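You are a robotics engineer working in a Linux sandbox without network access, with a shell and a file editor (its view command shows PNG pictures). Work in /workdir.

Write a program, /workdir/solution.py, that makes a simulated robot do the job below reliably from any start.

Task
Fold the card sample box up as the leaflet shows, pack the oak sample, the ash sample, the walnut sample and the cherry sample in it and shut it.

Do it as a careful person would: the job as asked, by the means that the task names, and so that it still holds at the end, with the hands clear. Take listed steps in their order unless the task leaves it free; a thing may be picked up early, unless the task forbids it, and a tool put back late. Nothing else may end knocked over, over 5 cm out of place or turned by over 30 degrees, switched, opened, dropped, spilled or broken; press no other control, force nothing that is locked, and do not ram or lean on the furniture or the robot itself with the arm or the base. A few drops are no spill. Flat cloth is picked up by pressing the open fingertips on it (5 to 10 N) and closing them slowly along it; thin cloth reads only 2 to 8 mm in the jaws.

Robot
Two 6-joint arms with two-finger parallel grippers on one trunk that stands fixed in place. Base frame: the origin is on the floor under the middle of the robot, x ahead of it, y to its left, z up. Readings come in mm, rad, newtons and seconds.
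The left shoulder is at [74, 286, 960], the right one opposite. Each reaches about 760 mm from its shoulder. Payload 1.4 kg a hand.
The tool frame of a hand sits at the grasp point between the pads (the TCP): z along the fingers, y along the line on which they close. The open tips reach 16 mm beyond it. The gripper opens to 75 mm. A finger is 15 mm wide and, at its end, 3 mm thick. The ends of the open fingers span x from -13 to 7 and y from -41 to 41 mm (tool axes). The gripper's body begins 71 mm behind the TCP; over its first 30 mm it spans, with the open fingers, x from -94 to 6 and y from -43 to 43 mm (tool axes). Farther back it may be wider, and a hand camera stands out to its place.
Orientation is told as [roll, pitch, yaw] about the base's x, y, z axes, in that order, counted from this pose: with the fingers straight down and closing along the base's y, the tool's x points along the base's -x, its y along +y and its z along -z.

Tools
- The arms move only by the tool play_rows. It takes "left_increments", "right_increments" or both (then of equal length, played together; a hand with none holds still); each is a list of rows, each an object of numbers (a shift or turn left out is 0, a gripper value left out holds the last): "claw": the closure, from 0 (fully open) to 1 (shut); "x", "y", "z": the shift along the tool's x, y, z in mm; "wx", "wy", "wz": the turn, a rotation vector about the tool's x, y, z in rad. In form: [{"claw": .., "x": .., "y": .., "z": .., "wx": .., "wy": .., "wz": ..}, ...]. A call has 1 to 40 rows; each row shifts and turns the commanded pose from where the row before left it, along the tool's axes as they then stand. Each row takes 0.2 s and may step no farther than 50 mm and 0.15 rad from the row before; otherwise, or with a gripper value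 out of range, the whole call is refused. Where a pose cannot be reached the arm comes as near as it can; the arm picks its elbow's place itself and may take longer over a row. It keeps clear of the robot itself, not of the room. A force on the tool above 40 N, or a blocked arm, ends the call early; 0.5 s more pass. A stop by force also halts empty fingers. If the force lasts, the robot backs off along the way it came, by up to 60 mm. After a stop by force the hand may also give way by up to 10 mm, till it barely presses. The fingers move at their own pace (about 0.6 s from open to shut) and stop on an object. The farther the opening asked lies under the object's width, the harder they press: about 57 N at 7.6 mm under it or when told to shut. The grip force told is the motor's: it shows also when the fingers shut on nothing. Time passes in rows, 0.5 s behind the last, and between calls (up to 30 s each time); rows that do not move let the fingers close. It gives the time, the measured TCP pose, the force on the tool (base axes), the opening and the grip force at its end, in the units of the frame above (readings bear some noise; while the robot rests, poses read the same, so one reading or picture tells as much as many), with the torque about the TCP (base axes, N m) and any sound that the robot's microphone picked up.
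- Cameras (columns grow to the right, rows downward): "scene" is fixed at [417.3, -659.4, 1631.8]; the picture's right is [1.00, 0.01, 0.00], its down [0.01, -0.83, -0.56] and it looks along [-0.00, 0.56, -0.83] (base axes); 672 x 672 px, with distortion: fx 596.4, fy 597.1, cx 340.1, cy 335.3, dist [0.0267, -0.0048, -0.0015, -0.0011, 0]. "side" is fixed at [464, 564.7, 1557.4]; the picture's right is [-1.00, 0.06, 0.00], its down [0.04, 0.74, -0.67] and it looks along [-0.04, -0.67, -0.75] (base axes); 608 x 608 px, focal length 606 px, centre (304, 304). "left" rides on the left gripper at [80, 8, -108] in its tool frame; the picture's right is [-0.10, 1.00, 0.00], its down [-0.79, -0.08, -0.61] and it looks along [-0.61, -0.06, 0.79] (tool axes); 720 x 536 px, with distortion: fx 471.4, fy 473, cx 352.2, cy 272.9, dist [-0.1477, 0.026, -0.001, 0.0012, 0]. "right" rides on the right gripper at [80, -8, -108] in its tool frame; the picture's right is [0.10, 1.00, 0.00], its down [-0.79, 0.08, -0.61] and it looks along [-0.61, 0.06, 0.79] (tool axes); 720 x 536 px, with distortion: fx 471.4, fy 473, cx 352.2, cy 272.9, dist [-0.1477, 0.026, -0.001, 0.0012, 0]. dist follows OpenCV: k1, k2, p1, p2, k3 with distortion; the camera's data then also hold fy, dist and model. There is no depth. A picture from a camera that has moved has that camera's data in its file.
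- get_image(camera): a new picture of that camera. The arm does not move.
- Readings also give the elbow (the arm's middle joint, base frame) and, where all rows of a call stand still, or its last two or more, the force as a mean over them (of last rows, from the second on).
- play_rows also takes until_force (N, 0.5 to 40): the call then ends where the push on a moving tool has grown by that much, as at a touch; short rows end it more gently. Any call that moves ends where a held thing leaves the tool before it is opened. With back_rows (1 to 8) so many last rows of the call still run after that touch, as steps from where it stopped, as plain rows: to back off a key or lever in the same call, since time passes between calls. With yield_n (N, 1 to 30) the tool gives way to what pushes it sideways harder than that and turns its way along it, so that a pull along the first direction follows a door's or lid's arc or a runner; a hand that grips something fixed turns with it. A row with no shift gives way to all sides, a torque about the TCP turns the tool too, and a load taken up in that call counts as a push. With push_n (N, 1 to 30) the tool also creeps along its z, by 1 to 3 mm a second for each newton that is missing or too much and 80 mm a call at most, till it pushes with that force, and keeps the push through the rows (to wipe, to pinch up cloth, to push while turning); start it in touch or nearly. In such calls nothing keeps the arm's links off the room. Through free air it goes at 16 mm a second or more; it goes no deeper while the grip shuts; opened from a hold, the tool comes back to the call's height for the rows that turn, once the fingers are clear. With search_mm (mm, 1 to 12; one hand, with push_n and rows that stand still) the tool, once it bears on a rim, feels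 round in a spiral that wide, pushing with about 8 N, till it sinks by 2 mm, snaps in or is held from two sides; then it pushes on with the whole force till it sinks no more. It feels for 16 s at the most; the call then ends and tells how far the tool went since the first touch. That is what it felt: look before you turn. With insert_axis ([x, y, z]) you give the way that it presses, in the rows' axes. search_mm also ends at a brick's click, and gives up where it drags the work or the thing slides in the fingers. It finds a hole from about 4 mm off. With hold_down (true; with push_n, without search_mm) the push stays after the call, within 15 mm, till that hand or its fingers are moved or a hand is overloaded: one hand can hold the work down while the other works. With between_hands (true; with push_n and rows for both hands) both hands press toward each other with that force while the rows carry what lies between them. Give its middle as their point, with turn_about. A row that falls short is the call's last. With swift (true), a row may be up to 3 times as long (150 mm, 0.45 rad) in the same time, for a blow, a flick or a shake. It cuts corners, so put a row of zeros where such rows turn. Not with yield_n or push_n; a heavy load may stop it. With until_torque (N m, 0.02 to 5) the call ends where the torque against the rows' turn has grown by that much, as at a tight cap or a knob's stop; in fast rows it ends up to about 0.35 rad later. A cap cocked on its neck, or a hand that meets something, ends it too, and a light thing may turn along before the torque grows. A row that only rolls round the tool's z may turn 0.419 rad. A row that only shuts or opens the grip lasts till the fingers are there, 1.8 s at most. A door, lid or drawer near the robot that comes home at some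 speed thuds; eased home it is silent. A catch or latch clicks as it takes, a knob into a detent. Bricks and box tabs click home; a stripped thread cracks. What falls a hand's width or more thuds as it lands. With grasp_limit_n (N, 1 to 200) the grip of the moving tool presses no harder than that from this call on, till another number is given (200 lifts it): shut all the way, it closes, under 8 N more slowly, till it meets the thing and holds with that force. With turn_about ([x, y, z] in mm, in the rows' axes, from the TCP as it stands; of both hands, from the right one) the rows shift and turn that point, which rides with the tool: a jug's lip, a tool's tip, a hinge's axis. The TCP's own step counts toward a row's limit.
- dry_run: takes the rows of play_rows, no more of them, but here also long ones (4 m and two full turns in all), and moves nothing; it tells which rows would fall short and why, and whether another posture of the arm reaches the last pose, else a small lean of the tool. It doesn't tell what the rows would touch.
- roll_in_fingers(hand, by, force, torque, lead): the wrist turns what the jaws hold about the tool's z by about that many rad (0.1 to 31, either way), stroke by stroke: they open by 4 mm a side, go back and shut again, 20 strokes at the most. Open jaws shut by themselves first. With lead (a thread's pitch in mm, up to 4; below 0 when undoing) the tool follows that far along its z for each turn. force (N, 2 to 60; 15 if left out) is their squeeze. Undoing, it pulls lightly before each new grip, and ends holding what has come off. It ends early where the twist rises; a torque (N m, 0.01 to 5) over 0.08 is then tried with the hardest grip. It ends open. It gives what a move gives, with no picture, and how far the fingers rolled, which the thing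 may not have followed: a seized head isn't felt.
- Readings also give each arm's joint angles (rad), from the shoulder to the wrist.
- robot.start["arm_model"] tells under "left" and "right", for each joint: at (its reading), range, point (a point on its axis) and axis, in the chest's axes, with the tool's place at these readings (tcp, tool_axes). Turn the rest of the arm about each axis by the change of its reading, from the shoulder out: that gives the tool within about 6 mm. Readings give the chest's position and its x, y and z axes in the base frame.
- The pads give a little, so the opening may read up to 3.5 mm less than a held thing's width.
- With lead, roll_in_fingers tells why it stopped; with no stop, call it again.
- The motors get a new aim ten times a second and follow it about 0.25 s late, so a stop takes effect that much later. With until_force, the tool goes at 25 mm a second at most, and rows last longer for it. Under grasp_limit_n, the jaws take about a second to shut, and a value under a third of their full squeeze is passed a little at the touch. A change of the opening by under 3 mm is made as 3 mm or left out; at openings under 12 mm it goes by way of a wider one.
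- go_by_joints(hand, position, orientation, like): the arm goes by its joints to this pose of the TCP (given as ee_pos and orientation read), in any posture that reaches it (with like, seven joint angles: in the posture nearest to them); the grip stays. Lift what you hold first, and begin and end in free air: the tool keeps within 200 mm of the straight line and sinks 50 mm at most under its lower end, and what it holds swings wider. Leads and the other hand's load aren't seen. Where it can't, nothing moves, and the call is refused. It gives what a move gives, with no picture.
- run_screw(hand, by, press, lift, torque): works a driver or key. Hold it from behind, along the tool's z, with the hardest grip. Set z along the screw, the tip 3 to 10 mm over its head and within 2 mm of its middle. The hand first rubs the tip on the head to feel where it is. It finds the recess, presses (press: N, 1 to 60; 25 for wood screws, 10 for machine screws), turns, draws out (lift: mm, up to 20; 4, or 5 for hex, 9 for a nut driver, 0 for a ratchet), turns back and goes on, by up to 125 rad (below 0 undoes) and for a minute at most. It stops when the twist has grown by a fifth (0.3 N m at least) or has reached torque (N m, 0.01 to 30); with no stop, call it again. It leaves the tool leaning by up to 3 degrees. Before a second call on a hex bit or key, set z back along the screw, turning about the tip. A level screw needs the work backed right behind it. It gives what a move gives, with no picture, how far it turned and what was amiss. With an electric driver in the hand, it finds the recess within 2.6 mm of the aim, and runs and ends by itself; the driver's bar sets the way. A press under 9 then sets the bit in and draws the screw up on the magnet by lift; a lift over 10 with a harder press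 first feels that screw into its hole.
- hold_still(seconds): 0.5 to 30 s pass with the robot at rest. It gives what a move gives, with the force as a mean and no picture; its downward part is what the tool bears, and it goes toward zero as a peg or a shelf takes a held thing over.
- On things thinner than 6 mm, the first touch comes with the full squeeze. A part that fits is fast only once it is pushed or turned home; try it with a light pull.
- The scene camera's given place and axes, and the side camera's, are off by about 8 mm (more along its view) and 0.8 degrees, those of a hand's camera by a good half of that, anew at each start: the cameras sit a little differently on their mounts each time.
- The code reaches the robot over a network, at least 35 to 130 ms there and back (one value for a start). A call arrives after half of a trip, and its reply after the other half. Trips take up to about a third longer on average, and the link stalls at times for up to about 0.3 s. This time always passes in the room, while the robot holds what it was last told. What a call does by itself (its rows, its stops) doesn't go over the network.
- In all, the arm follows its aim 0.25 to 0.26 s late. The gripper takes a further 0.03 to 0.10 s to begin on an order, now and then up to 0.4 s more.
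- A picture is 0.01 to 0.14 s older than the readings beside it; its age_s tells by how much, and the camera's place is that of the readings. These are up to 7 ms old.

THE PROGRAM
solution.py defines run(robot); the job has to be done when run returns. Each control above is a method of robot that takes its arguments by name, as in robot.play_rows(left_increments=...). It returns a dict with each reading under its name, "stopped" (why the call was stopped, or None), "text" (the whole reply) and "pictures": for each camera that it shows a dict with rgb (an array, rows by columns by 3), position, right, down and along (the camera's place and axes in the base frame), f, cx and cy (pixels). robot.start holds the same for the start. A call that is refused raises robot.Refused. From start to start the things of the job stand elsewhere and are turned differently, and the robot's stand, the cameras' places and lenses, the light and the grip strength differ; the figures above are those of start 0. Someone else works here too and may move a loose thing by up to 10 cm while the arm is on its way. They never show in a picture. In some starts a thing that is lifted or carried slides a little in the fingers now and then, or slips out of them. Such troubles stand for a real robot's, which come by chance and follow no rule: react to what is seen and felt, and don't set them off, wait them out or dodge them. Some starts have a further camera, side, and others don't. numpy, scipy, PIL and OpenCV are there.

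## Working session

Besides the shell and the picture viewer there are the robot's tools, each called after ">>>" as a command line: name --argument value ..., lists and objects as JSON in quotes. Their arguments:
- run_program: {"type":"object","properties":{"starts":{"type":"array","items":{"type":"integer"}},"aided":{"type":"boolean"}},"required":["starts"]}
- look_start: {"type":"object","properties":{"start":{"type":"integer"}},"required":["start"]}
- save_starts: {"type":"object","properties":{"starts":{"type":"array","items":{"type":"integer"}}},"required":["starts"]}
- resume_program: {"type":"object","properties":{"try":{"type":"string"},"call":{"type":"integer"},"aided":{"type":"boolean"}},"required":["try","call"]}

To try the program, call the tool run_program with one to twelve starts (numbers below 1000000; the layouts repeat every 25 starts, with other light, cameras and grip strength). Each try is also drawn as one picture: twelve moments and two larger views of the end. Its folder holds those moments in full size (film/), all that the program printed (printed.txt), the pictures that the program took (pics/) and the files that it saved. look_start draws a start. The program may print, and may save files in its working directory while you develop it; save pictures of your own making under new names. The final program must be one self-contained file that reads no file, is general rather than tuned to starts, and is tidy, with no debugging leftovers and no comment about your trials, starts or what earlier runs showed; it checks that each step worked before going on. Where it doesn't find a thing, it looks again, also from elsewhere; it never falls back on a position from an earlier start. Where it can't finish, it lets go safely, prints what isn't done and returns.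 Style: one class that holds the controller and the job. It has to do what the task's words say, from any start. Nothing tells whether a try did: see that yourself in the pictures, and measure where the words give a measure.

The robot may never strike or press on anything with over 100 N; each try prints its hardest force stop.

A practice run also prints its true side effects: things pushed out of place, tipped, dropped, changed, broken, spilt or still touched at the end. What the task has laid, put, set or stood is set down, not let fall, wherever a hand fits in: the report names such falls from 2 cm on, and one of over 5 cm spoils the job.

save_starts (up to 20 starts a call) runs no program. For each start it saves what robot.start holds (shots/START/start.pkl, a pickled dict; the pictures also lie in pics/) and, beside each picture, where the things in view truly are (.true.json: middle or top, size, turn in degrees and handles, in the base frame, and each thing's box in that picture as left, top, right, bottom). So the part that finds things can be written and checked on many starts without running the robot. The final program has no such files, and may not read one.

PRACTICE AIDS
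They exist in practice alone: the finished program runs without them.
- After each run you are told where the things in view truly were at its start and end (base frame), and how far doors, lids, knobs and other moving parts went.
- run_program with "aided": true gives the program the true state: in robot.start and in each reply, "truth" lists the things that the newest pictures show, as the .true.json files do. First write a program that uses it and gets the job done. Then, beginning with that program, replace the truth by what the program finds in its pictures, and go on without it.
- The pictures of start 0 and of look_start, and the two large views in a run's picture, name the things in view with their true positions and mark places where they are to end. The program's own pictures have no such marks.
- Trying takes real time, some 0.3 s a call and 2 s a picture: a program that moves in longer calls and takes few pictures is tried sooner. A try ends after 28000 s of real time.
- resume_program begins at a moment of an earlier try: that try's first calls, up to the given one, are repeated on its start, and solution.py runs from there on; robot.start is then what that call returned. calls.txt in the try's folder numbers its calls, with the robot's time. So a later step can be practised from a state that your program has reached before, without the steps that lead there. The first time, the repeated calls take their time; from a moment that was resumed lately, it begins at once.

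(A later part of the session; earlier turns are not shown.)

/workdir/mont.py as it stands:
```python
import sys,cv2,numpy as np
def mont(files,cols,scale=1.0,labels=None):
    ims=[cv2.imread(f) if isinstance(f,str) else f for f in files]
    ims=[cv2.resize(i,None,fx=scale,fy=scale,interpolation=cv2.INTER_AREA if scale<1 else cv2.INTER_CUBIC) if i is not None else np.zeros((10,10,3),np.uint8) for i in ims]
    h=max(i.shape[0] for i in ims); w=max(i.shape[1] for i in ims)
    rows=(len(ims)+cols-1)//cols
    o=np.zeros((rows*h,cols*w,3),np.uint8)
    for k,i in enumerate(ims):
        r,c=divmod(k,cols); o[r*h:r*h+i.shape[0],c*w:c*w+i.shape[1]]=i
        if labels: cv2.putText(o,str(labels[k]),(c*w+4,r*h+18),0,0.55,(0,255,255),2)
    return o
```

View /workdir/v/a.png

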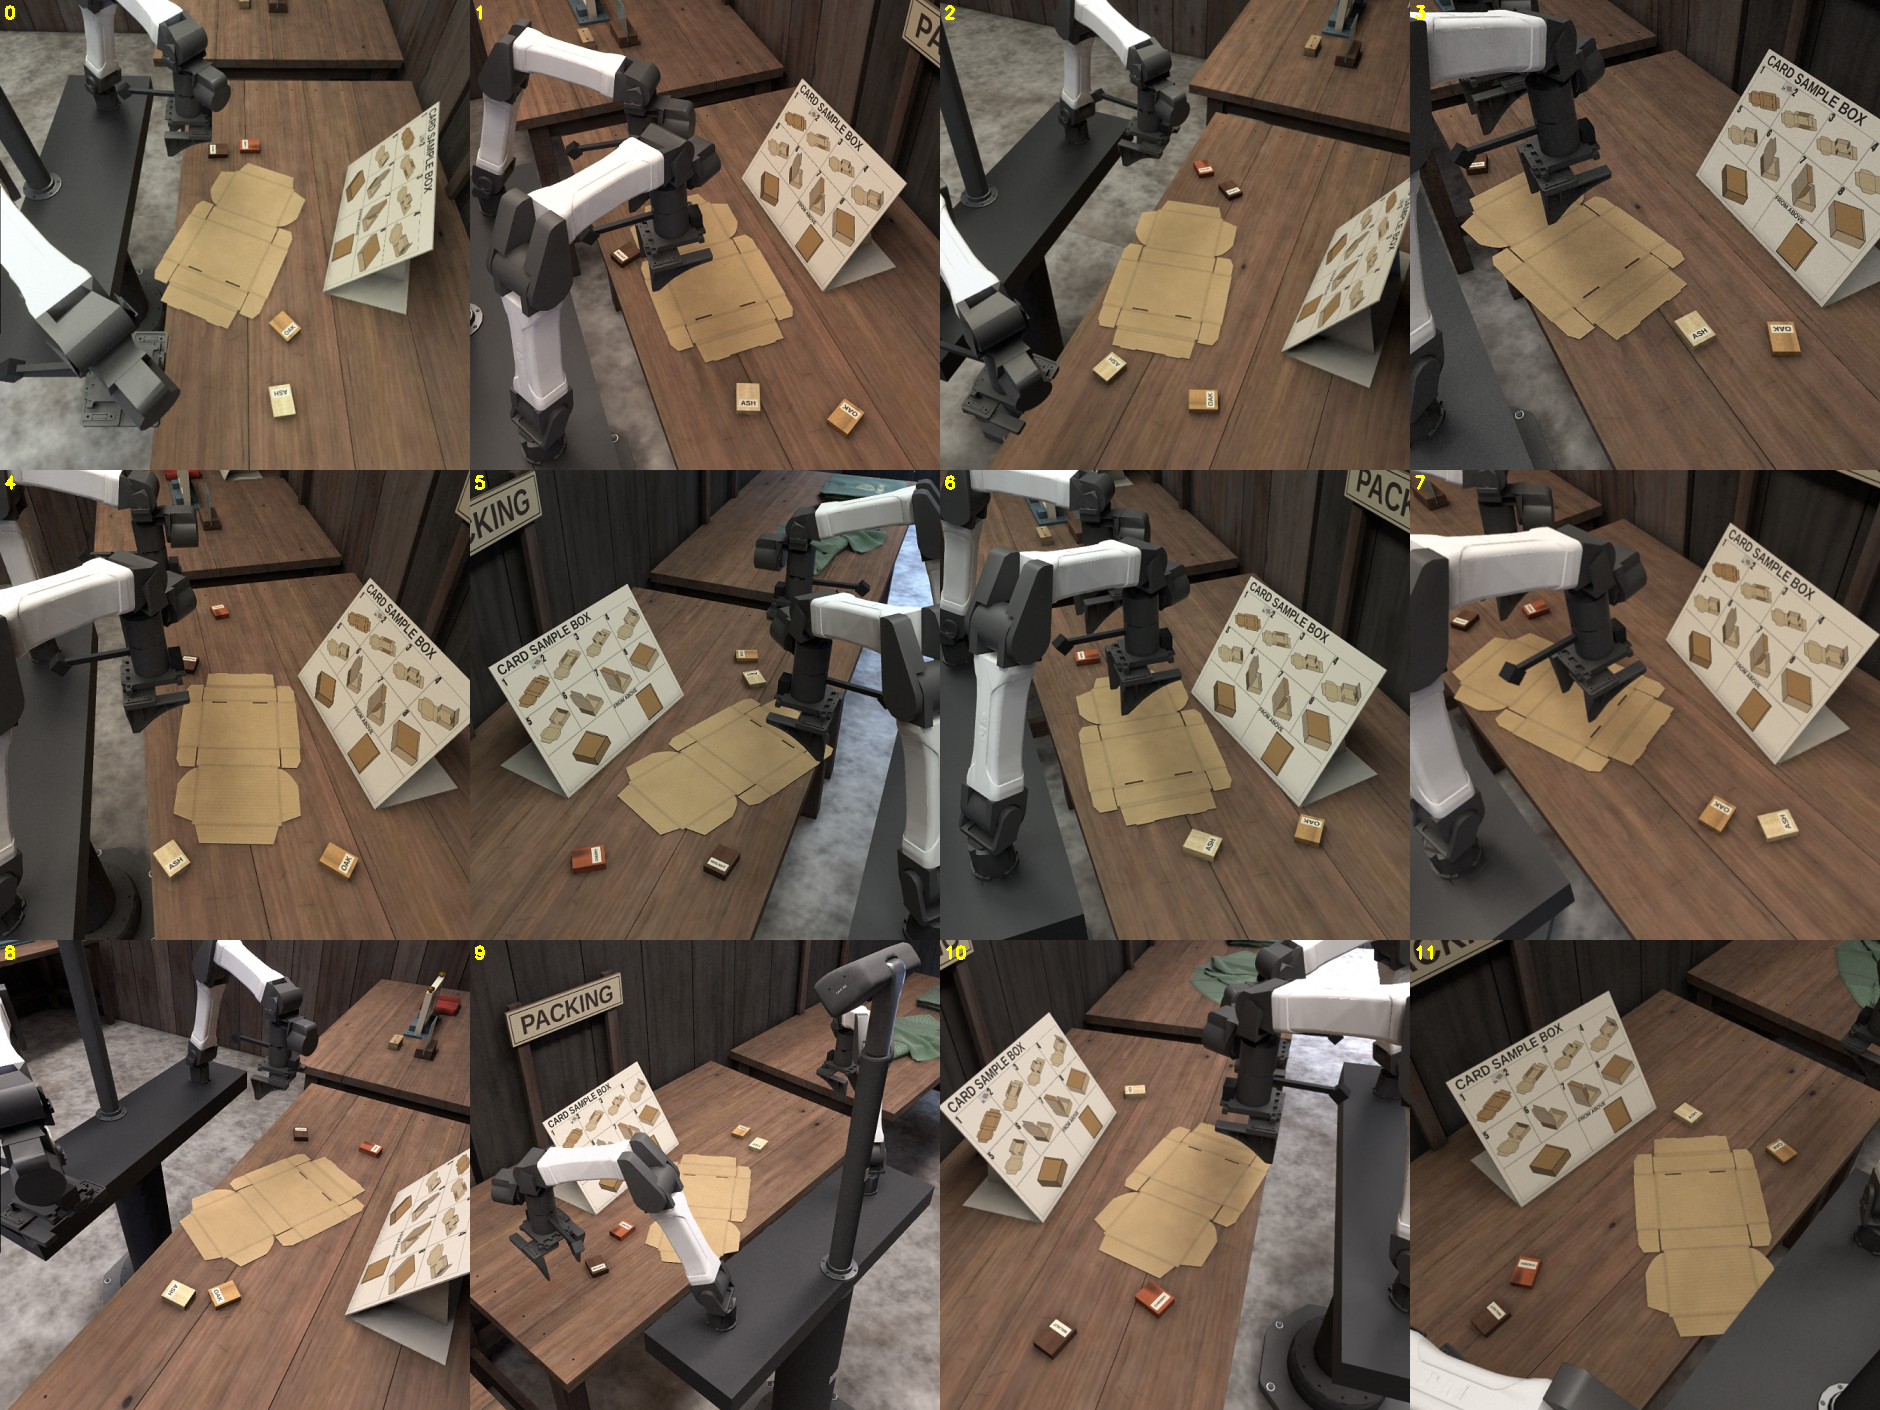

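View /workdir/v/b.png

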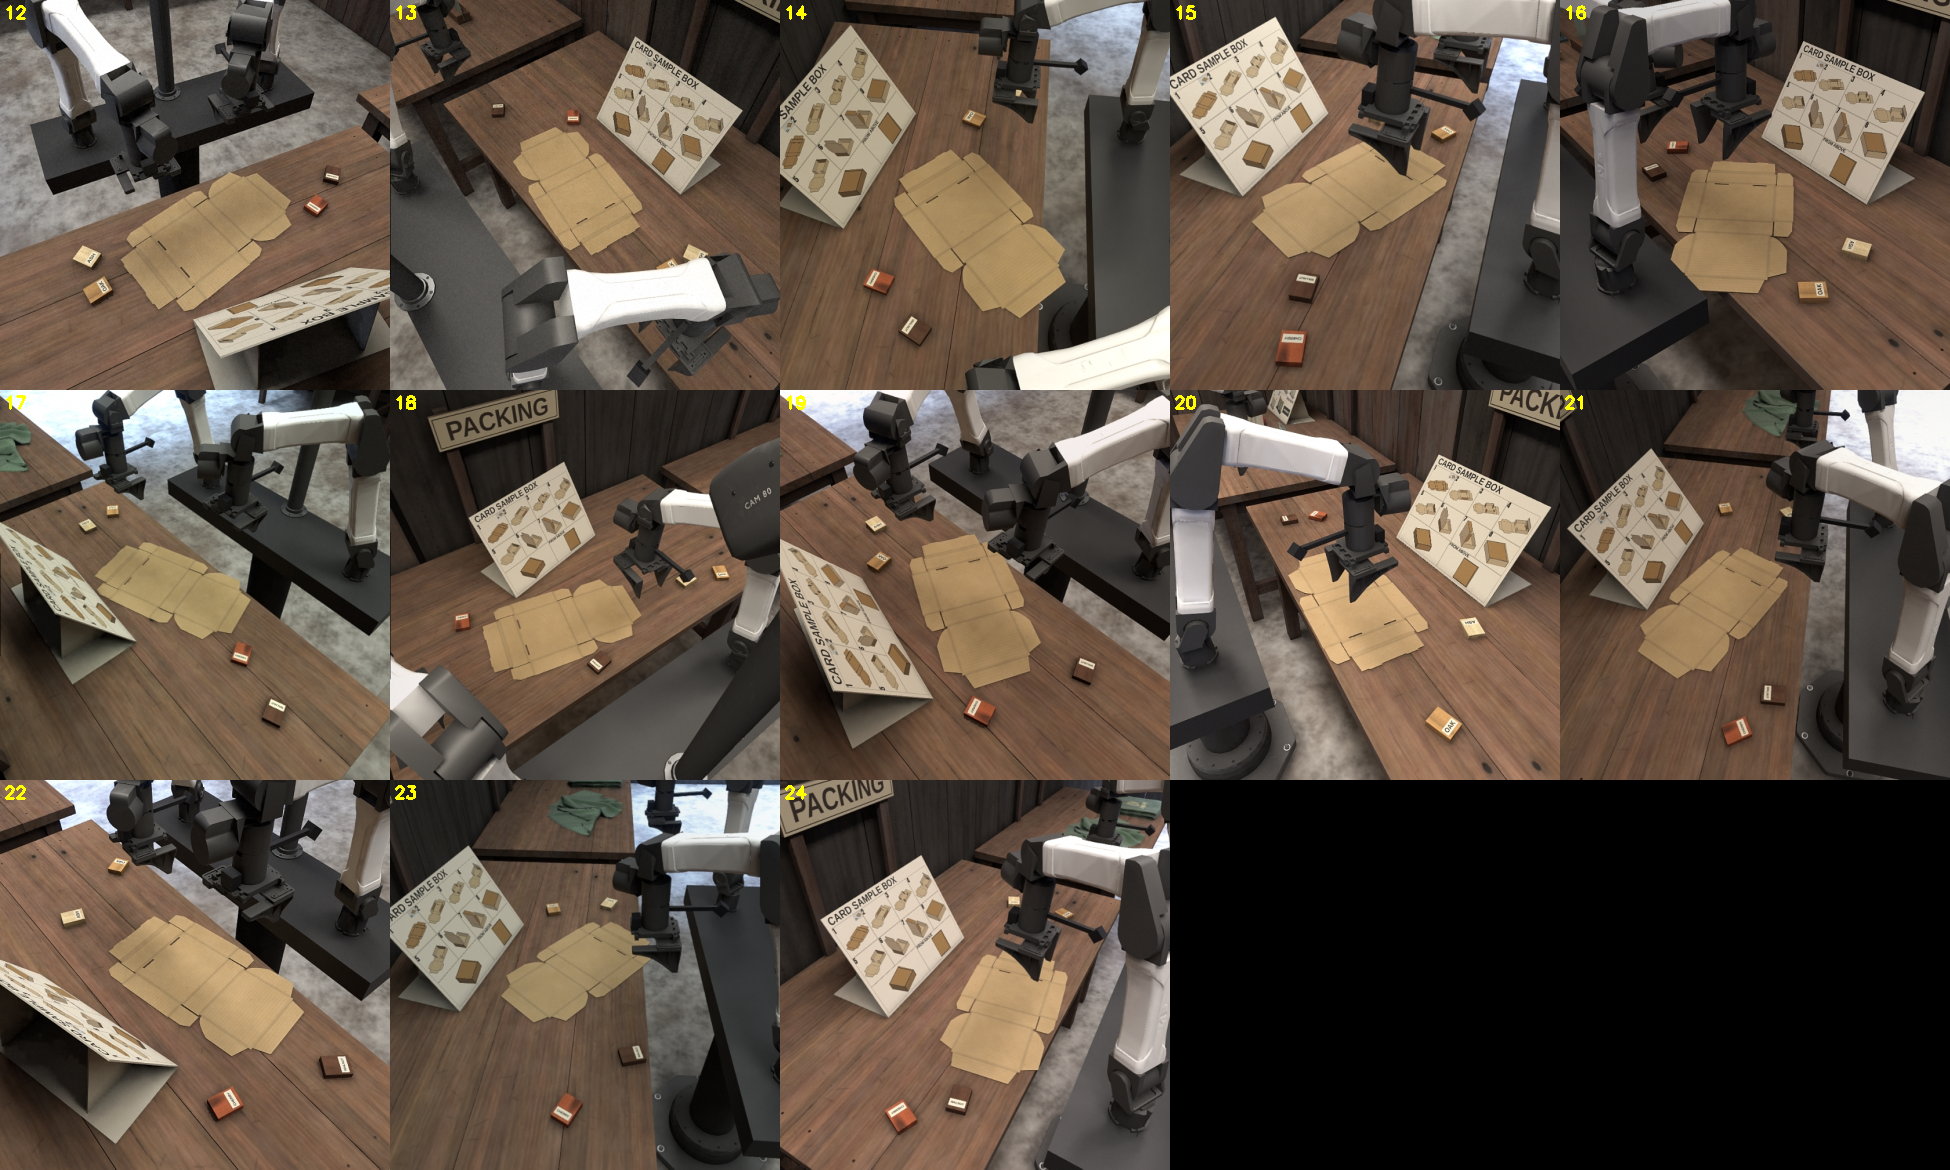

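```bash
cd /workdir; python3 -c "
import cv2,numpy as np
im=cv2.imread('shots/3/pics/000_scene.png')
src=np.float32([[511,70],[715,215],[590,437],[410,255]])
M=cv2.getPerspectiveTransform(src,np.float32([[0,0],[1400,0],[1400,1050],[0,1050]]))
cv2.imwrite('v/a.png',cv2.warpPerspective(im,M,(1400,1050),flags=cv2.INTER_CUBIC))
"
```

```text
(no output)
```

View /workdir/v/a.png

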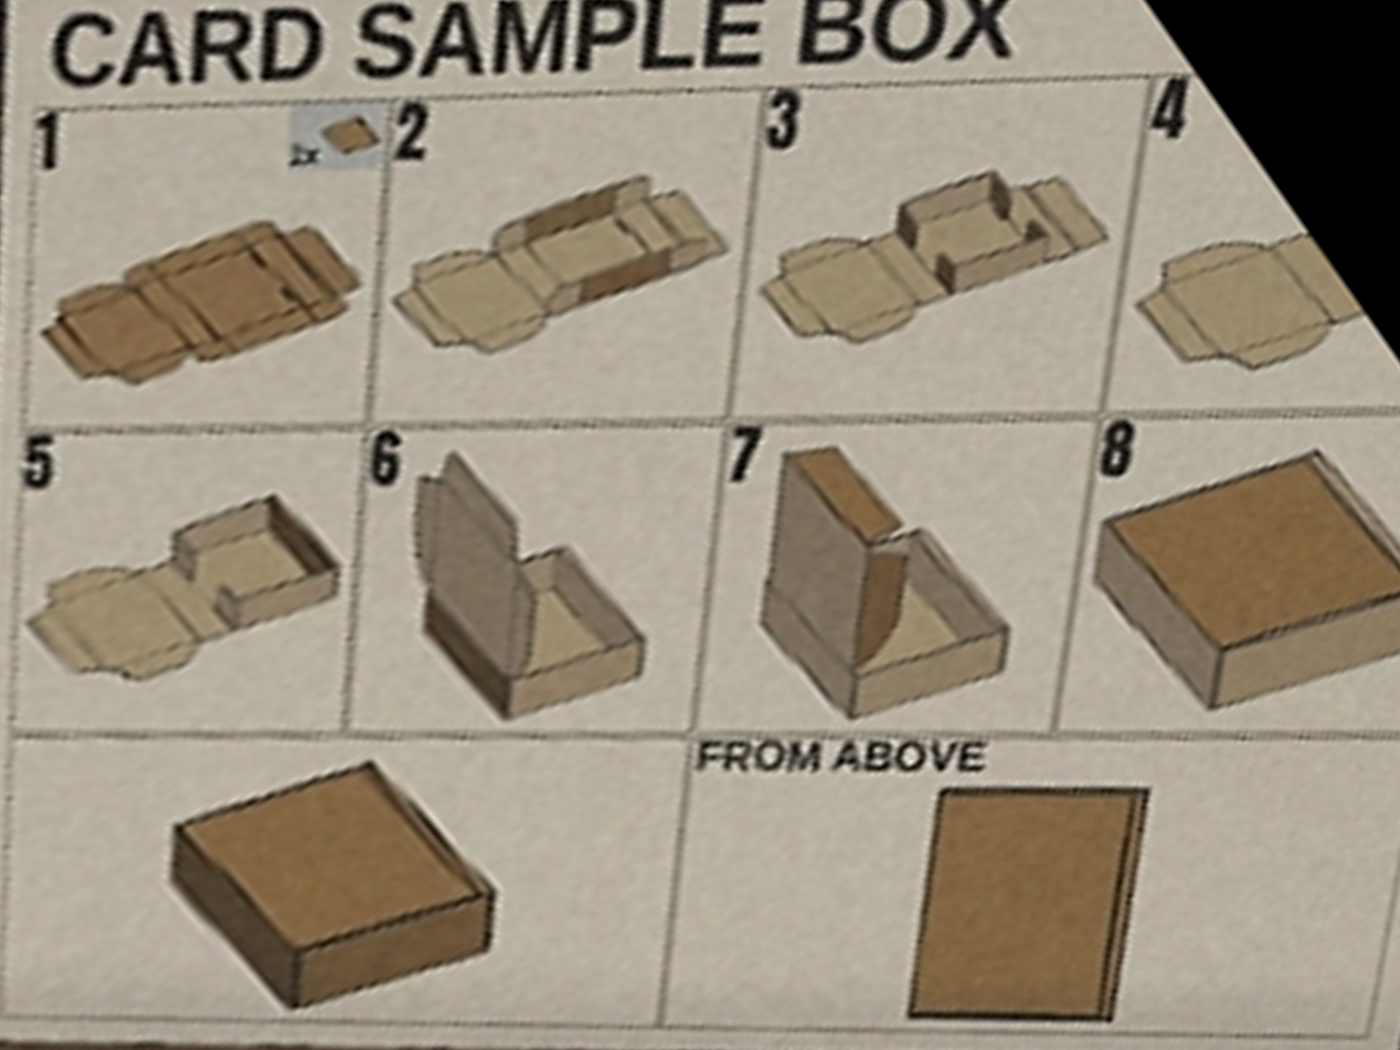

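```bash
cd /workdir; cat > geo0.py <<'E'
import json,numpy as np,pickle,cv2
from collections import defaultdict
def truth(i):
    T={}
    for c in ['scene','side','left','right']:
        try:
            for t in json.load(open(f'shots/{i}/pics/000_{c}.true.json'))['things']: T[t['name']]=t
        except Exception as e: pass
    return T
def boxframe(T):
    b=T['card sample box']; c=np.array(b['centre'])
    a=np.radians(b['yaw'])
    if 'card sample box lid' in T and 'card sample box inner wall' in T:
        d=np.array(T['card sample box lid']['centre'])-np.array(T['card sample box inner wall']['centre'])
        a=np.arctan2(d[1],d[0])-np.pi/2
    return c,a
def proj(p,P):
    P=np.asarray(P,float); d=P-p['position']
    R=np.array([p['right'],p['down'],p['along']]); q=d@R.T
    x=q[...,0]/q[...,2]; y=q[...,1]/q[...,2]
    k=p.get('dist')
    if k is not None:
        k1,k2,p1,p2,k3=k; r2=x*x+y*y; f=1+k1*r2+k2*r2*r2+k3*r2**3
        x,y=x*f+2*p1*x*y+p2*(r2+2*x*x), y*f+p1*(r2+2*y*y)+2*p2*x*y
    return np.stack([p['f']*x+p['cx'],p.get('fy',p['f'])*y+p['cy']],-1)
if __name__=='__main__':
    D=defaultdict(list)
    for i in range(25):
        T=truth(i); c,a=boxframe(T)
        R=np.array([[np.cos(a),np.sin(a),0],[-np.sin(a),np.cos(a),0],[0,0,1]])
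        for n,t in T.items():
            if n.startswith('card'):
                for k in ['centre','pivot','top']:
                    if k in t: D[n,k].append(R@(np.array(t[k])-c))
                if 'handles' in t: D[n,'h'].append(R@(np.array(t['handles'][0])-c))
                if 'axis' in t: D[n,'axis'].append(R@np.array(t['axis'])); D[n,'so'].append(t['shut_open']+[t['now']])
    for k,v in sorted(D.items()): print(k,len(v),np.round(np.mean(v,0),1),np.round(np.std(v,0),1))
E
python3 geo0.py
```

```text
('card sample box', 'centre') 25 [0. 0. 0.] [0. 0. 0.]
('card sample box back wall', 'axis') 22 [1. 0. 0.] [0. 0. 0.]
('card sample box back wall', 'centre') 22 [ -0.  100.9   0. ] [0.5 0.3 0. ]
('card sample box back wall', 'pivot') 22 [ 0.  76.6  0. ] [0.4 0.5 0. ]
('card sample box back wall', 'so') 22 [90.  0.  0.] [0. 0. 0.]
('card sample box front wall', 'axis') 20 [-1. -0.  0.] [0. 0. 0.]
('card sample box front wall', 'centre') 20 [   0.  -100.7    0. ] [0.3 0.4 0. ]
('card sample box front wall', 'pivot') 20 [  0.  -76.6   0. ] [0.4 0.3 0. ]
('card sample box front wall', 'so') 20 [90.  0.  0.] [0. 0. 0.]
('card sample box inner wall', 'axis') 20 [-1.  0.  0.] [0. 0. 0.]
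('card sample box inner wall', 'centre') 20 [ 1.000e-01 -1.551e+02  0.000e+00] [0.5 0.3 0. ]
('card sample box inner wall', 'h') 20 [ 1.000e-01 -1.707e+02  0.000e+00] [0.6 0.5 0. ]
('card sample box inner wall', 'pivot') 20 [-1.000e-01 -1.314e+02  0.000e+00] [0.5 0.5 0. ]
('card sample box inner wall', 'so') 20 [90.  0.  0.] [0. 0. 0.]
('card sample box inside', 'top') 25 [0.1 1.7 2. ] [0.4 0.4 0. ]
('card sample box left back ear', 'axis') 20 [1. 0. 0.] [0. 0. 0.]
('card sample box left back ear', 'centre') 20 [-115.6  100.1    0. ] [0.3 0.5 0. ]
('card sample box left back ear', 'h') 20 [-105.8  120.6    0. ] [0.5 0.4 0. ]
('card sample box left back ear', 'pivot') 20 [-116.2   73.     0. ] [0.4 0.6 0. ]
('card sample box left back ear', 'so') 20 [90.  0.  0.] [0. 0. 0.]
('card sample box left front ear', 'axis') 20 [-1. -0.  0.] [0. 0. 0.]
('card sample box left front ear', 'centre') 20 [-115.4 -102.5    0. ] [0.5 0.5 0. ]
('card sample box left front ear', 'h') 20 [-105.7 -125.3    0. ] [0.5 0.4 0. ]
('card sample box left front ear', 'pivot') 20 [-116.1  -73.2    0. ] [0.5 0.5 0. ]
('card sample box left front ear', 'so') 20 [90.  0.  0.] [0. 0. 0.]
('card sample box left lid wing', 'axis') 20 [-0.  1.  0.] [0. 0. 0.]
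('card sample box left lid wing', 'centre') 20 [-105.4  199.2    0. ] [0.4 0.4 0. ]
('card sample box left lid wing', 'h') 20 [-119.   210.4    0. ] [0.5 0.6 0. ]
('card sample box left lid wing', 'pivot') 20 [-87.  196.3   0. ] [0.5 0.4 0. ]
('card sample box left lid wing', 'so') 20 [90.  0.  0.] [0. 0. 0.]
('card sample box left side', 'axis') 19 [-0.  1.  0.] [0. 0. 0.]
('card sample box left side', 'centre') 19 [-1.157e+02 -1.000e-01  0.000e+00] [0.4 0.5 0. ]
('card sample box left side', 'pivot') 19 [-91.6  -0.    0. ] [0.3 0.4 0. ]
('card sample box left side', 'so') 19 [90.  0.  0.] [0. 0. 0.]
('card sample box lid', 'axis') 20 [1. 0. 0.] [0. 0. 0.]
('card sample box lid', 'centre') 20 [  0.  196.2   0. ] [0.5 0.4 0. ]
('card sample box lid', 'pivot') 20 [  0.  124.5   0. ] [0.4 0.4 0. ]
('card sample box lid', 'so') 20 [90.  0.  0.] [0. 0. 0.]
('card sample box lid flap', 'axis') 16 [1. 0. 0.] [0. 0. 0.]
('card sample box lid flap', 'centre') 16 [2.000e-01 2.873e+02 0.000e+00] [0.9 0.4 0. ]
('card sample box lid flap', 'h') 16 [ -0.  299.6   0. ] [0.8 0.4 0. ]
('card sample box lid flap', 'pivot') 16 [2.000e-01 2.676e+02 0.000e+00] [0.7 0.3 0. ]
('card sample box lid flap', 'so') 16 [90.  0.  0.] [0. 0. 0.]
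('card sample box right back ear', 'axis') 8 [1. 0. 0.] [0. 0. 0.]
('card sample box right back ear', 'centre') 8 [115.4 100.3   0. ] [0.4 0.5 0. ]
('card sample box right back ear', 'h') 8 [111.4 120.7   0. ] [0.6 0.4 0. ]
('card sample box right back ear', 'pivot') 8 [116.4  73.3   0. ] [0.5 0.3 0. ]
('card sample box right back ear', 'so') 8 [90.  0.  0.] [0. 0. 0.]
('card sample box right front ear', 'axis') 12 [-1.  0.  0.] [0. 0. 0.]
('card sample box right front ear', 'centre') 12 [ 115.5 -102.5    0. ] [0.5 0.4 0. ]
('card sample box right front ear', 'h') 12 [ 111.1 -125.2    0. ] [0.5 0.6 0. ]
('card sample box right front ear', 'pivot') 12 [116.2 -73.2   0. ] [0.5 0.2 0. ]
('card sample box right front ear', 'so') 12 [90.  0.  0.] [0. 0. 0.]
('card sample box right lid wing', 'axis') 9 [ 0. -1.  0.] [0. 0. 0.]
('card sample box right lid wing', 'centre') 9 [105.5 199.2   0. ] [0.8 0.6 0. ]
('card sample box right lid wing', 'h') 9 [119.4 210.4   0. ] [0.9 0.5 0. ]
('card sample box right lid wing', 'pivot') 9 [ 87.1 196.3   0. ] [0.7 0.4 0. ]
('card sample box right lid wing', 'so') 9 [90.  0.  0.] [0. 0. 0.]
('card sample box right side', 'axis') 9 [ 0. -1.  0.] [0. 0. 0.]
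('card sample box right side', 'centre') 9 [115.8   0.2   0. ] [0.6 0.4 0. ]
('card sample box right side', 'pivot') 9 [91.7  0.1  0. ] [0.4 0.4 0. ]
('card sample box right side', 'so') 9 [90.  0.  0.] [0. 0. 0.]
('card sample box wall top', 'axis') 19 [-1.  0.  0.] [0. 0. 0.]
('card sample box wall top', 'centre') 19 [-1.000e-01 -1.281e+02  0.000e+00] [0.6 0.3 0. ]
('card sample box wall top', 'pivot') 19 [  -0.  -124.5    0. ] [0.6 0.4 0. ]
('card sample box wall top', 'so') 19 [90.  0.  0.] [0. 0. 0.]
```

```bash
cd /workdir; cat > rect0.py <<'E'
from geo0 import *
from mont import *
acc=[];ref=None
S=3.0
X,Y=np.meshgrid(np.arange(-210,330,1/S),np.arange(-160,160,1/S))
def rect(i,cam):
    T=truth(i); c,a=boxframe(T)
    p=pickle.load(open(f'shots/{i}/start.pkl','rb'))['pictures'][cam]
    u=Y; v=X
    P=np.stack([c[0]+u*np.cos(a)-v*np.sin(a),c[1]+u*np.sin(a)+v*np.cos(a),np.full_like(u,743)],-1)
    uv=proj(p,P).astype(np.float32)
    return cv2.remap(p['rgb'][...,::-1],uv[...,0],uv[...,1],cv2.INTER_CUBIC)
ims=[rect(i,c) for i,c in [(12,'scene'),(14,'scene'),(0,'side'),(0,'scene')]]
cv2.imwrite('v/a.png',mont(ims,2,0.6))
E
python3 rect0.py
```

```text
(no output)
```

View /workdir/v/a.png

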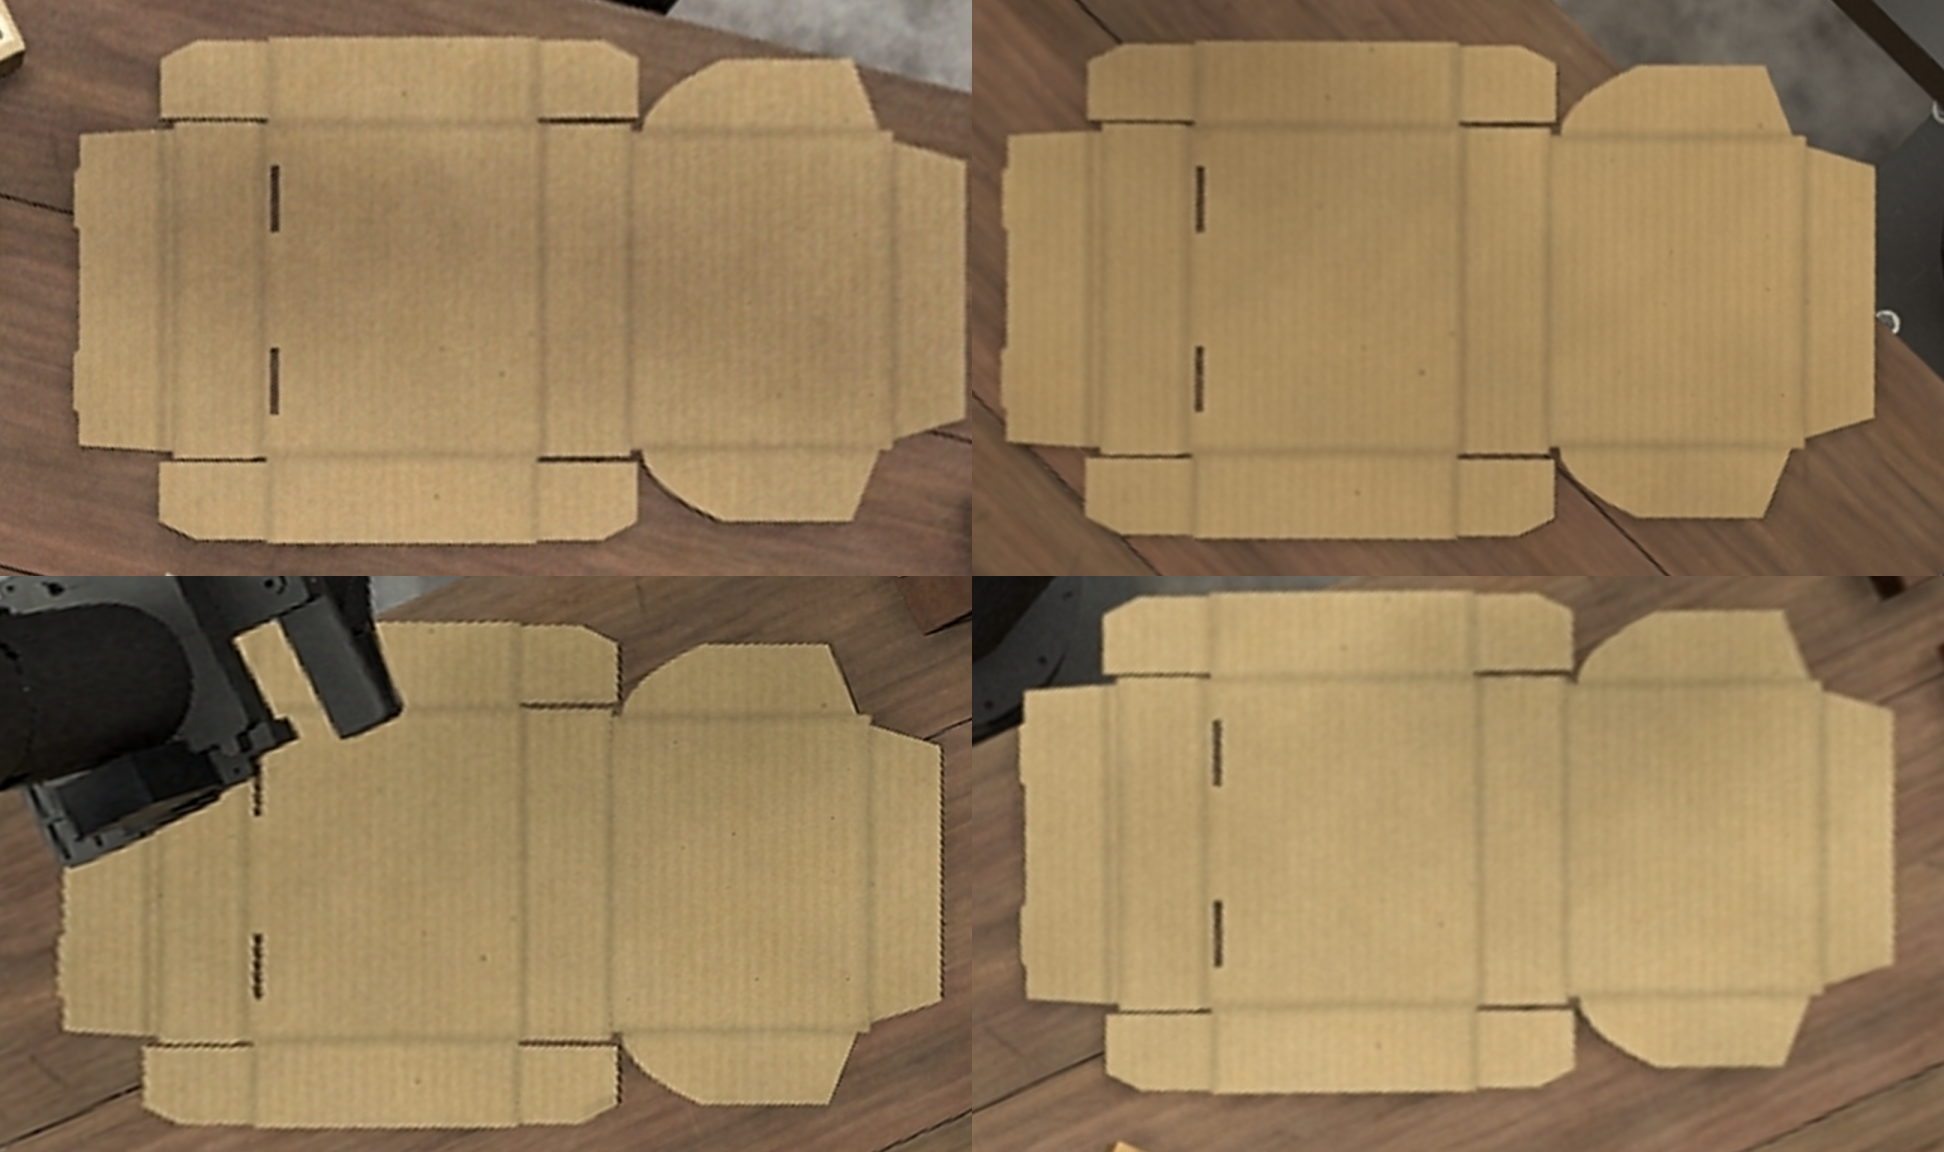

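```bash
cd /workdir; cat > solution.py <<'E'
import numpy as np, pickle, os, time
from scipy.spatial.transform import Rotation as Rot
R0=np.diag([-1.,1,-1])
def run(robot):
    print(os.getcwd(), os.listdir('.'), os.path.exists('/workdir/geo0.py'))
    print([a for a in dir(robot) if not a.startswith('_')])
    def show(r):
        print({k:v for k,v in r.items() if k not in('text','pictures','truth')}, list(r.get('pictures',{}).keys()), len(r.get('truth',[])))
    r=robot.play_rows(left_increments=[{'z':-20}]*2); show(r); print(r['text'])
    for k in range(3):
        r=robot.play_rows(left_increments=[{'z':0}]*2); print(r['clock'],r['left_ee_pos'],r['left_orientation'],r['left_ft_force'])
    for k in range(6):
        r=robot.play_rows(left_increments=[{'y':2}]); print(r['clock'],r['left_ee_pos'],r['left_orientation'],r['left_ft_force'])
    for k in range(6):
        r=robot.play_rows(left_increments=[{'z':2}]); print(r['clock'],r['left_ee_pos'],r['left_orientation'],r['left_ft_force'])
    for k in range(6):
        r=robot.play_rows(left_increments=[{'x':-2}]); print(r['clock'],r['left_ee_pos'],r['left_orientation'],r['left_ft_force'])
    r=robot.dry_run(left_increments=[{'x':-900}]); print(r['text']); print(r.keys())
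    r=robot.go_by_joints(hand='left',position=[380,120,950],orientation=[0,0,0]); print(r['text'])
    r=robot.go_by_joints(hand='right',position=[380,-200,950],orientation=[0,0,0]); print(r['text'])
    for c in ['scene','side','left','right']:
        r=robot.get_image(camera=c); print(r['text'][:300]); print(r.keys())
    print(r['truth'])
    r=robot.go_by_joints(hand='left',position=[430,60,900],orientation=[0,0,0]); print(r['text'])
    r=robot.go_by_joints(hand='right',position=[430,-130,900],orientation=[0,-0.6,1.57]); print(r['text'])
    for c in ['scene','side','left','right']:
        r=robot.get_image(camera=c)
    r=robot.play_rows(left_increments=[{'claw':1}],right_increments=[{'claw':1}]); print(r['text'])
    for c in ['scene','side','left','right']:
        r=robot.get_image(camera=c)
E
```

```text
(no output)
```

>>> run_program --starts '[0]' --aided true

```text
start 0: the program ran to its end; ended at 26 s after 40 calls; force stops 0; side effects: none; picture: runs/003_start0/film.png
truly, at the start (base frame, mm): card sample box middle [395.0, -117.0, 741.0], turned -24.0 degrees; oak sample middle [530.0, -312.0, 748.0], turned 42.0 degrees; card sample box inside top [396.0, -116.0, 743.0], turned -24.0 degrees; ash sample middle [514.0, -468.0, 748.0], turned -172.0 degrees; walnut sample middle [365.0, 234.0, 748.0], turned -86.0 degrees; cherry sample middle [460.0, 254.0, 748.0], turned -89.0 degrees; card sample box left back ear middle [329.0, 21.0, 741.0], turned to 0.0 degrees (shut 90.0, open 0.0); card sample box left lid wing middle [379.0, 108.0, 741.0], turned to 0.0 degrees (shut 90.0, open 0.0); card sample box left side middle [289.0, -71.0, 741.0], turned to 0.0 degrees (shut 90.0, open 0.0); card sample box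 back wall middle [435.0, -25.0, 741.0], turned to -0.0 degrees (shut 90.0, open 0.0); card sample box lid middle [474.0, 62.0, 741.0], turned to 0.0 degrees (shut 90.0, open 0.0); card sample box left front ear middle [248.0, -165.0, 741.0], turned to -0.0 degrees (shut 90.0, open 0.0); card sample box lid flap middle [510.0, 146.0, 741.0], turned to 0.0 degrees (shut 90.0, open 0.0); card sample box front wall middle [354.0, -210.0, 741.0], turned to -0.0 degrees (shut 90.0, open 0.0); card sample box inner wall middle [332.0, -259.0, 741.0], turned to 0.0 degrees (shut 90.0, open 0.0); card sample box right back ear middle [541.0, -72.0, 741.0], turned to 0.0 degrees (shut 90.0, open 0.0)
truly, at the end (base frame, mm): card sample box middle [395.0, -117.0, 741.0], turned -24.0 degrees; oak sample middle [530.0, -312.0, 748.0], turned 42.0 degrees; card sample box inside top [396.0, -116.0, 743.0], turned -24.0 degrees; ash sample middle [514.0, -468.0, 748.0], turned -172.0 degrees; walnut sample middle [365.0, 234.0, 748.0], turned -86.0 degrees; cherry sample middle [460.0, 254.0, 748.0], turned -89.0 degrees; card sample box lid middle [474.0, 62.0, 741.0], turned to 0.0 degrees (shut 90.0, open 0.0); card sample box left lid wing middle [379.0, 108.0, 741.0], turned to 0.0 degrees (shut 90.0, open 0.0); card sample box right side middle [501.0, -164.0, 741.0], turned to 0.0 degrees (shut 90.0, open 0.0); card sample box back wall middle [435.0, -25.0, 741.0], turned to -0.0 degrees (shut 90.0, open 0.0); card sample box lid flap middle [510.0, 146.0, 741.0], turned to 0.0 degrees (shut 90.0, open 0.0); card sample box front wall middle [354.0, -210.0, 741.0], turned to -0.0 degrees (shut 90.0, open 0.0); card sample box left back ear middle [329.0, 21.0, 741.0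], turned to 0.0 degrees (shut 90.0, open 0.0); card sample box right front ear middle [459.0, -258.0, 741.0], turned to -0.0 degrees (shut 90.0, open 0.0); card sample box right back ear middle [541.0, -72.0, 741.0], turned to 0.0 degrees (shut 90.0, open 0.0); card sample box wall top middle [343.0, -235.0, 741.0], turned to -0.0 degrees (shut 90.0, open 0.0)
truly, parts that move: card sample box left back ear turns from 90 (shut) to 0 (open) degrees: 0 at the start, 0 to 0 on the way, 0 at the end; card sample box left lid wing turns from 90 (shut) to 0 (open) degrees: 0 at the start, 0 to 0 on the way, 0 at the end; card sample box left side turns from 90 (shut) to 0 (open) degrees: 0 at the start, 0 to 0 on the way, 0 at the end; card sample box back wall turns from 90 (shut) to 0 (open) degrees: -0 at the start, -0 to -0 on the way, -0 at the end; card sample box lid turns from 90 (shut) to 0 (open) degrees: 0 at the start, 0 to 0 on the way, 0 at the end; card sample box left front ear turns from 90 (shut) to 0 (open) degrees: -0 at the start, -0 to -0 on the way, -0 at the end; card sample box lid flap turns from 90 (shut) to 0 (open) degrees: 0 at the start, 0 to 0 on the way, 0 at the end; card sample box front wall turns from 90 (shut) to 0 (open) degrees: -0 at the start, -0 to -0 on the way, -0 at the end
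 sample box lid flap', 'centre': [510.0, 146.0, 741.0], 'handles': [[515.0, 157.0, 741.0]], 'moves': 'turns', 'axis': [0.92, -0.4, 0.0], 'pivot': [503.0, 128.0, 741.0], 'now': 0.0, 'shut_open': [90.0, 0.0]}]
clock: 22.4
left_ee_pos: [432.1, 60.4, 903.6]
left_orientation: [-0.011, -0.012, -0.003]
left_ft_force: [-7.4, 4.0, -2.3]
left_moment: [-0.03, -0.04, -0.04]
left_finger_gap: 74.9
left_grasp_force: 0.1
left_joint angles: [0.522, 0.887, 0.0, 0.855, 1.384, 1.567, 0.52]
left_elbow: [255.3, 188.0, 1126.9]
right_ee_pos: [377.8, -198.5, 951.2]
right_orientation: [0.009, 0.002, 0.005]
right_ft_force: [-4.4, -1.2, -0.7]
right_moment: [0.08, 0.02, 0.03]
right_finger_gap: 74.9
right_grasp_force: 0.0
right_joint angles: [0.269, 0.403, 0.0, 1.454, 1.283, 1.562, 0.264]
right_elbow: [178.9, -266.9, 1203.0]
chest position: [0.1, -0.1, 959.9]
chest axes: [[1.0, 0.0, 0.0], [0.0, 1.0, 0.0], [0.0, 0.0, 1.0]]
clock: 23.7
left_ee_pos: [432.2, 60.3, 903.7]
left_orientation: [-0.011, -0.014, -0.004]
left_ft_force: [-4.8, 3.5, -1.6]
left_moment: [-0.06, -0.04, -0.05]
left_finger_gap: 74.9
left_grasp_force: 0.1
left_joint angles: [0.522, 0.887, 0.0, 0.855, 1.382, 1.567, 0.52]
left_elbow: [255.3, 188.0, 1126.9]
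right_ee_pos: [432.1, -132.3, 906.6]
right_orientation: [-0.012, -0.599, 1.569]
right_ft_force: [1.8, -0.7, 2.4]
right_moment: [-0.13, 0.11, -0.05]
right_finger_gap: 74.9
right_grasp_force: 0.0
right_joint angles: [0.29, 0.414, 0.0, 1.641, 0.88, 1.005, -1.213]
right_elbow: [181.1, -264.1, 1202.1]
chest position: [0.1, -0.1, 959.9]
chest axes: [[1.0, 0.0, 0.0], [0.0, 1.0, 0.0], [0.0, 0.0, 1.0]]
clock: 25.5
left_ee_pos: [430.8, 60.5, 902.4]
left_orientation: [-0.007, -0.005, -0.003]
left_ft_force: [1.8, -1.6, 1.1]
left_mean force: [-0.06, 0.08, 0.2]
left_moment: [0.01, 0.0, 0.0]
left_finger_gap: 0.0
left_grasp_force: 40.5
left_joint angles: [0.524, 0.892, 0.0, 0.852, 1.389, 1.567, 0.52]
left_elbow: [255.2, 187.0, 1126.1]
right_ee_pos: [431.9, -132.3, 906.5]
right_orientation: [-0.012, -0.598, 1.567]
right_ft_force: [0.4, 0.0, 1.0]
right_mean force: [1.15, -0.19, 1.88]
right_moment: [-0.04, 0.04, -0.02]
right_finger_gap: 0.0
right_grasp_force: 38.7
right_joint angles: [0.29, 0.412, 0.0, 1.641, 0.88, 1.005, -1.213]
right_elbow: [181.1, -264.1, 1202.1]
left joints allow a turn about the tool's z of: [2.618, -1.571]
right joints allow a turn about the tool's z of: [3.491, -0.698]
chest position: [0.1, -0.1, 959.9]
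chest axes: [[1.0, 0.0, 0.0], [0.0, 1.0, 0.0], [0.0, 0.0, 1.0]]
```

```bash
cd /workdir; ls runs/003_start0 runs/003_start0/*/ | head -70; cut -c1-900 runs/003_start0/printed.txt | grep -v "^left_\|^right_\|^chest" | head -60; cat runs/003_start0/calls.txt | cut -c1-200 | tail -20
```

```text
runs/003_start0:
calls.txt
film
film.png
pics
printed.txt
solution.py

runs/003_start0/film/:
00_0s.png
01_6s.png
02_6s.png
03_11s.png
04_17s.png
05_17s.png
06_21s.png
07_21s.png
08_24s.png
09_26s.png
10_26s.png
11_26s.png

runs/003_start0/pics/:
000_left.json
000_left.png
000_right.json
000_right.png
000_scene.json
000_scene.png
000_side.json
000_side.png
029_scene.json
029_scene.png
030_side.json
030_side.png
031_left.json
031_left.png
032_right.json
032_right.png
035_scene.json
035_scene.png
036_side.json
036_side.png
037_left.json
037_left.png
038_right.json
038_right.png
040_scene.json
040_scene.png
041_side.json
041_side.png
042_left.json
042_left.png
043_right.json
043_right.png
/workdir/runs/003_start0 ['.link', 'solution.py', 'printed.txt', 'pics'] True
['Refused', 'start']
{'stopped': None, 'clock': 1.0, 'left_ee_pos': [267.3, 55.6, 989.1], 'left_orientation': [-0.015, 0.002, 0.0], 'left_ft_force': [-1.6, 1.2, -2.5], 'left_moment': [-0.05, -0.06, 0.01], 'left_finger_gap': 74.9, 'left_grasp_force': 0.2, 'left_joint angles': [0.766, 0.295, 0.0, 1.449, 1.388, 1.559, 0.764], 'left_elbow': [129.9, 232.9, 1213.1], 'right_ee_pos': [226.7, -504.1, 986.0], 'right_orientation': [-0.009, 0.002, -0.005], 'right_ft_force': [-0.2, 0.4, 0.3], 'right_moment': [0.05, 0.01, -0.02], 'right_finger_gap': 74.9, 'right_grasp_force': 0.1, 'right_joint angles': [-0.766, 0.077, 0.0, 1.721, 1.339, 1.578, -0.761], 'right_elbow': [89.1, -328.0, 1223.0], "left joints allow a turn about the tool's z of":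 [2.967, -1.222], 'chest position': [0.1, -0.1, 959.9], 'chest axes': [[1.0, 0.0, 0.0], [0.0, 1.0, 0.0], [0.0, 0.0, 1.0]]} [] 16
clock: 1.0
left joints allow a turn about the tool's z of: [2.967, -1.222]
2.0 [267.5, 55.4, 989.1] [-0.015, 0.002, 0.0] [-1.5, 0.7, -1.7]
3.0 [267.5, 55.4, 989.1] [-0.015, 0.002, 0.0] [-2.0, 0.1, -2.2]
4.0 [267.6, 55.4, 989.2] [-0.015, 0.002, 0.0] [-1.4, 0.4, -2.0]
4.8 [268.3, 56.2, 989.6] [-0.017, 0.0, 0.002] [-0.7, -1.0, -0.7]
5.6 [268.6, 56.7, 989.6] [-0.017, 0.002, 0.0] [0.7, -1.4, -0.8]
6.4 [269.3, 57.3, 990.1] [-0.019, -0.002, 0.0] [2.6, -3.1, 1.2]
7.2 [268.6, 59.7, 990.2] [-0.017, 0.0, 0.0] [2.5, -2.7, 1.7]
8.0 [268.6, 62.1, 990.7] [-0.017, 0.0, 0.0] [4.1, -4.3, 2.5]
8.8 [268.4, 64.8, 989.8] [-0.014, 0.003, 0.0] [1.9, -2.9, 1.3]
9.6 [267.3, 65.7, 988.7] [-0.01, 0.007, 0.0] [2.4, -3.8, 1.6]
10.4 [266.2, 66.8, 986.7] [-0.007, 0.01, 0.0] [2.4, -2.9, 1.2]
11.2 [266.1, 66.7, 984.8] [-0.007, 0.012, 0.0] [2.1, -2.9, 1.9]
12.0 [266.5, 67.0, 982.5] [-0.007, 0.01, 0.0] [1.6, -2.8, 2.0]
12.8 [266.4, 66.8, 981.5] [-0.007, 0.01, 0.0] [2.4, -1.9, 1.3]
13.6 [266.1, 66.8, 979.7] [-0.007, 0.01, 0.0] [3.0, -3.0, 1.6]
14.4 [267.2, 66.7, 979.4] [-0.009, 0.009, 0.0] [0.8, -1.8, 0.9]
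15.2 [267.8, 67.9, 979.3] [-0.009, 0.009, 0.0] [-4.2, 1.7, -1.3]
16.0 [270.1, 68.3, 980.7] [-0.012, 0.005, 0.0] [-2.8, 1.6, -1.2]
16.8 [271.1, 69.0, 980.4] [-0.012, 0.003, 0.0] [-2.7, 2.2, -1.7]
17.6 [274.1, 67.9, 981.9] [-0.017, -0.002, 0.0] [-5.2, 2.5, -2.6]
18.4 [276.0, 67.5, 981.7] [-0.019, -0.003, 0.0] [-2.6, 2.4, -0.9]
left hand would fall short: row 1 (row 1: joint 4 at its end (1 is at the shoulder); short by 796.0 mm and 0.0 rad; no clear posture reaches the last pose from here)
dict_keys(['stopped', 'text', 'left hand would fall short', 'truth', 'pictures'])
clock: 19.4
clock: 20.9
taken
dict_keys(['stopped', 'text', 'taken', 'truth', 'pictures'])
taken
dict_keys(['stopped', 'text', 'taken', 'truth', 'pictures'])
taken
dict_keys(['stopped', 'text', 'taken', 'truth', 'pictures'])
taken
dict_keys(['stopped', 'text', 'taken', 'truth', 'pictures'])
[{'name': 'card sample box', 'centre': [395.0, -117.0, 741.0], 'size': [183.0, 153.0, 3.0], 'yaw': -24.0, 'tilt': 0, 'foot_top_z': [740.0, 743.0]}, {'name': 'oak sample', 'centre': [530.0, -312.0, 748.0], 'size': [44.0, 58.0, 17.0], 'yaw': 42.0, 'tilt': 0, 'foot_top_z': [740.0, 757.0]}, {'name': 'card sample box inside', 'top': [396.0, -116.0, 743.0], 'size': [156.0, 116.0], 'yaw': -24.0}, {'name': 'ash sample', 'centre': [514.0, -468.0, 748.0], 'size': [44.0, 58.0, 17.0], 'yaw': -172.0, 'tilt': 0, 'foot_top_z': [740.0, 757.0]}, {'name': 'walnut sample', 'centre': [365.0, 234.0, 748.0], 'size': [44.0, 58.0, 17.0], 'yaw': -86.0, 'tilt': 0, 'foot_top_z': [740.0, 757.0]}, {'name': 'cherry sample', 'centre': [460.0, 254.0, 748.0], 'size': [44.0, 58.0, 17.0], 'yaw': -89.0, 'tilt': 0, 'foot_top_z': [740.0, 757.0]}, {'name': 'card sample box front wall', 'centre': [354.0, -210.0, 741.0], 'moves
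clock: 22.4
clock: 23.7
clock: 25.5
left joints allow a turn about the tool's z of: [2.618, -1.571]
right joints allow a turn about the tool's z of: [3.491, -0.698]
21 17.6 s play_rows
22 18.4 s play_rows
23 18.5 s dry_run
24 19.4 s go_by_joints
25 20.9 s go_by_joints
26 21.0 s get_image
27 21.1 s get_image
28 21.2 s get_image
29 21.3 s get_image
30 22.4 s go_by_joints
31 23.7 s go_by_joints
32 23.8 s get_image
33 23.9 s get_image
34 24.0 s get_image
35 24.1 s get_image
36 25.5 s play_rows
37 25.6 s get_image
38 25.7 s get_image
39 25.8 s get_image
40 25.9 s get_image
```

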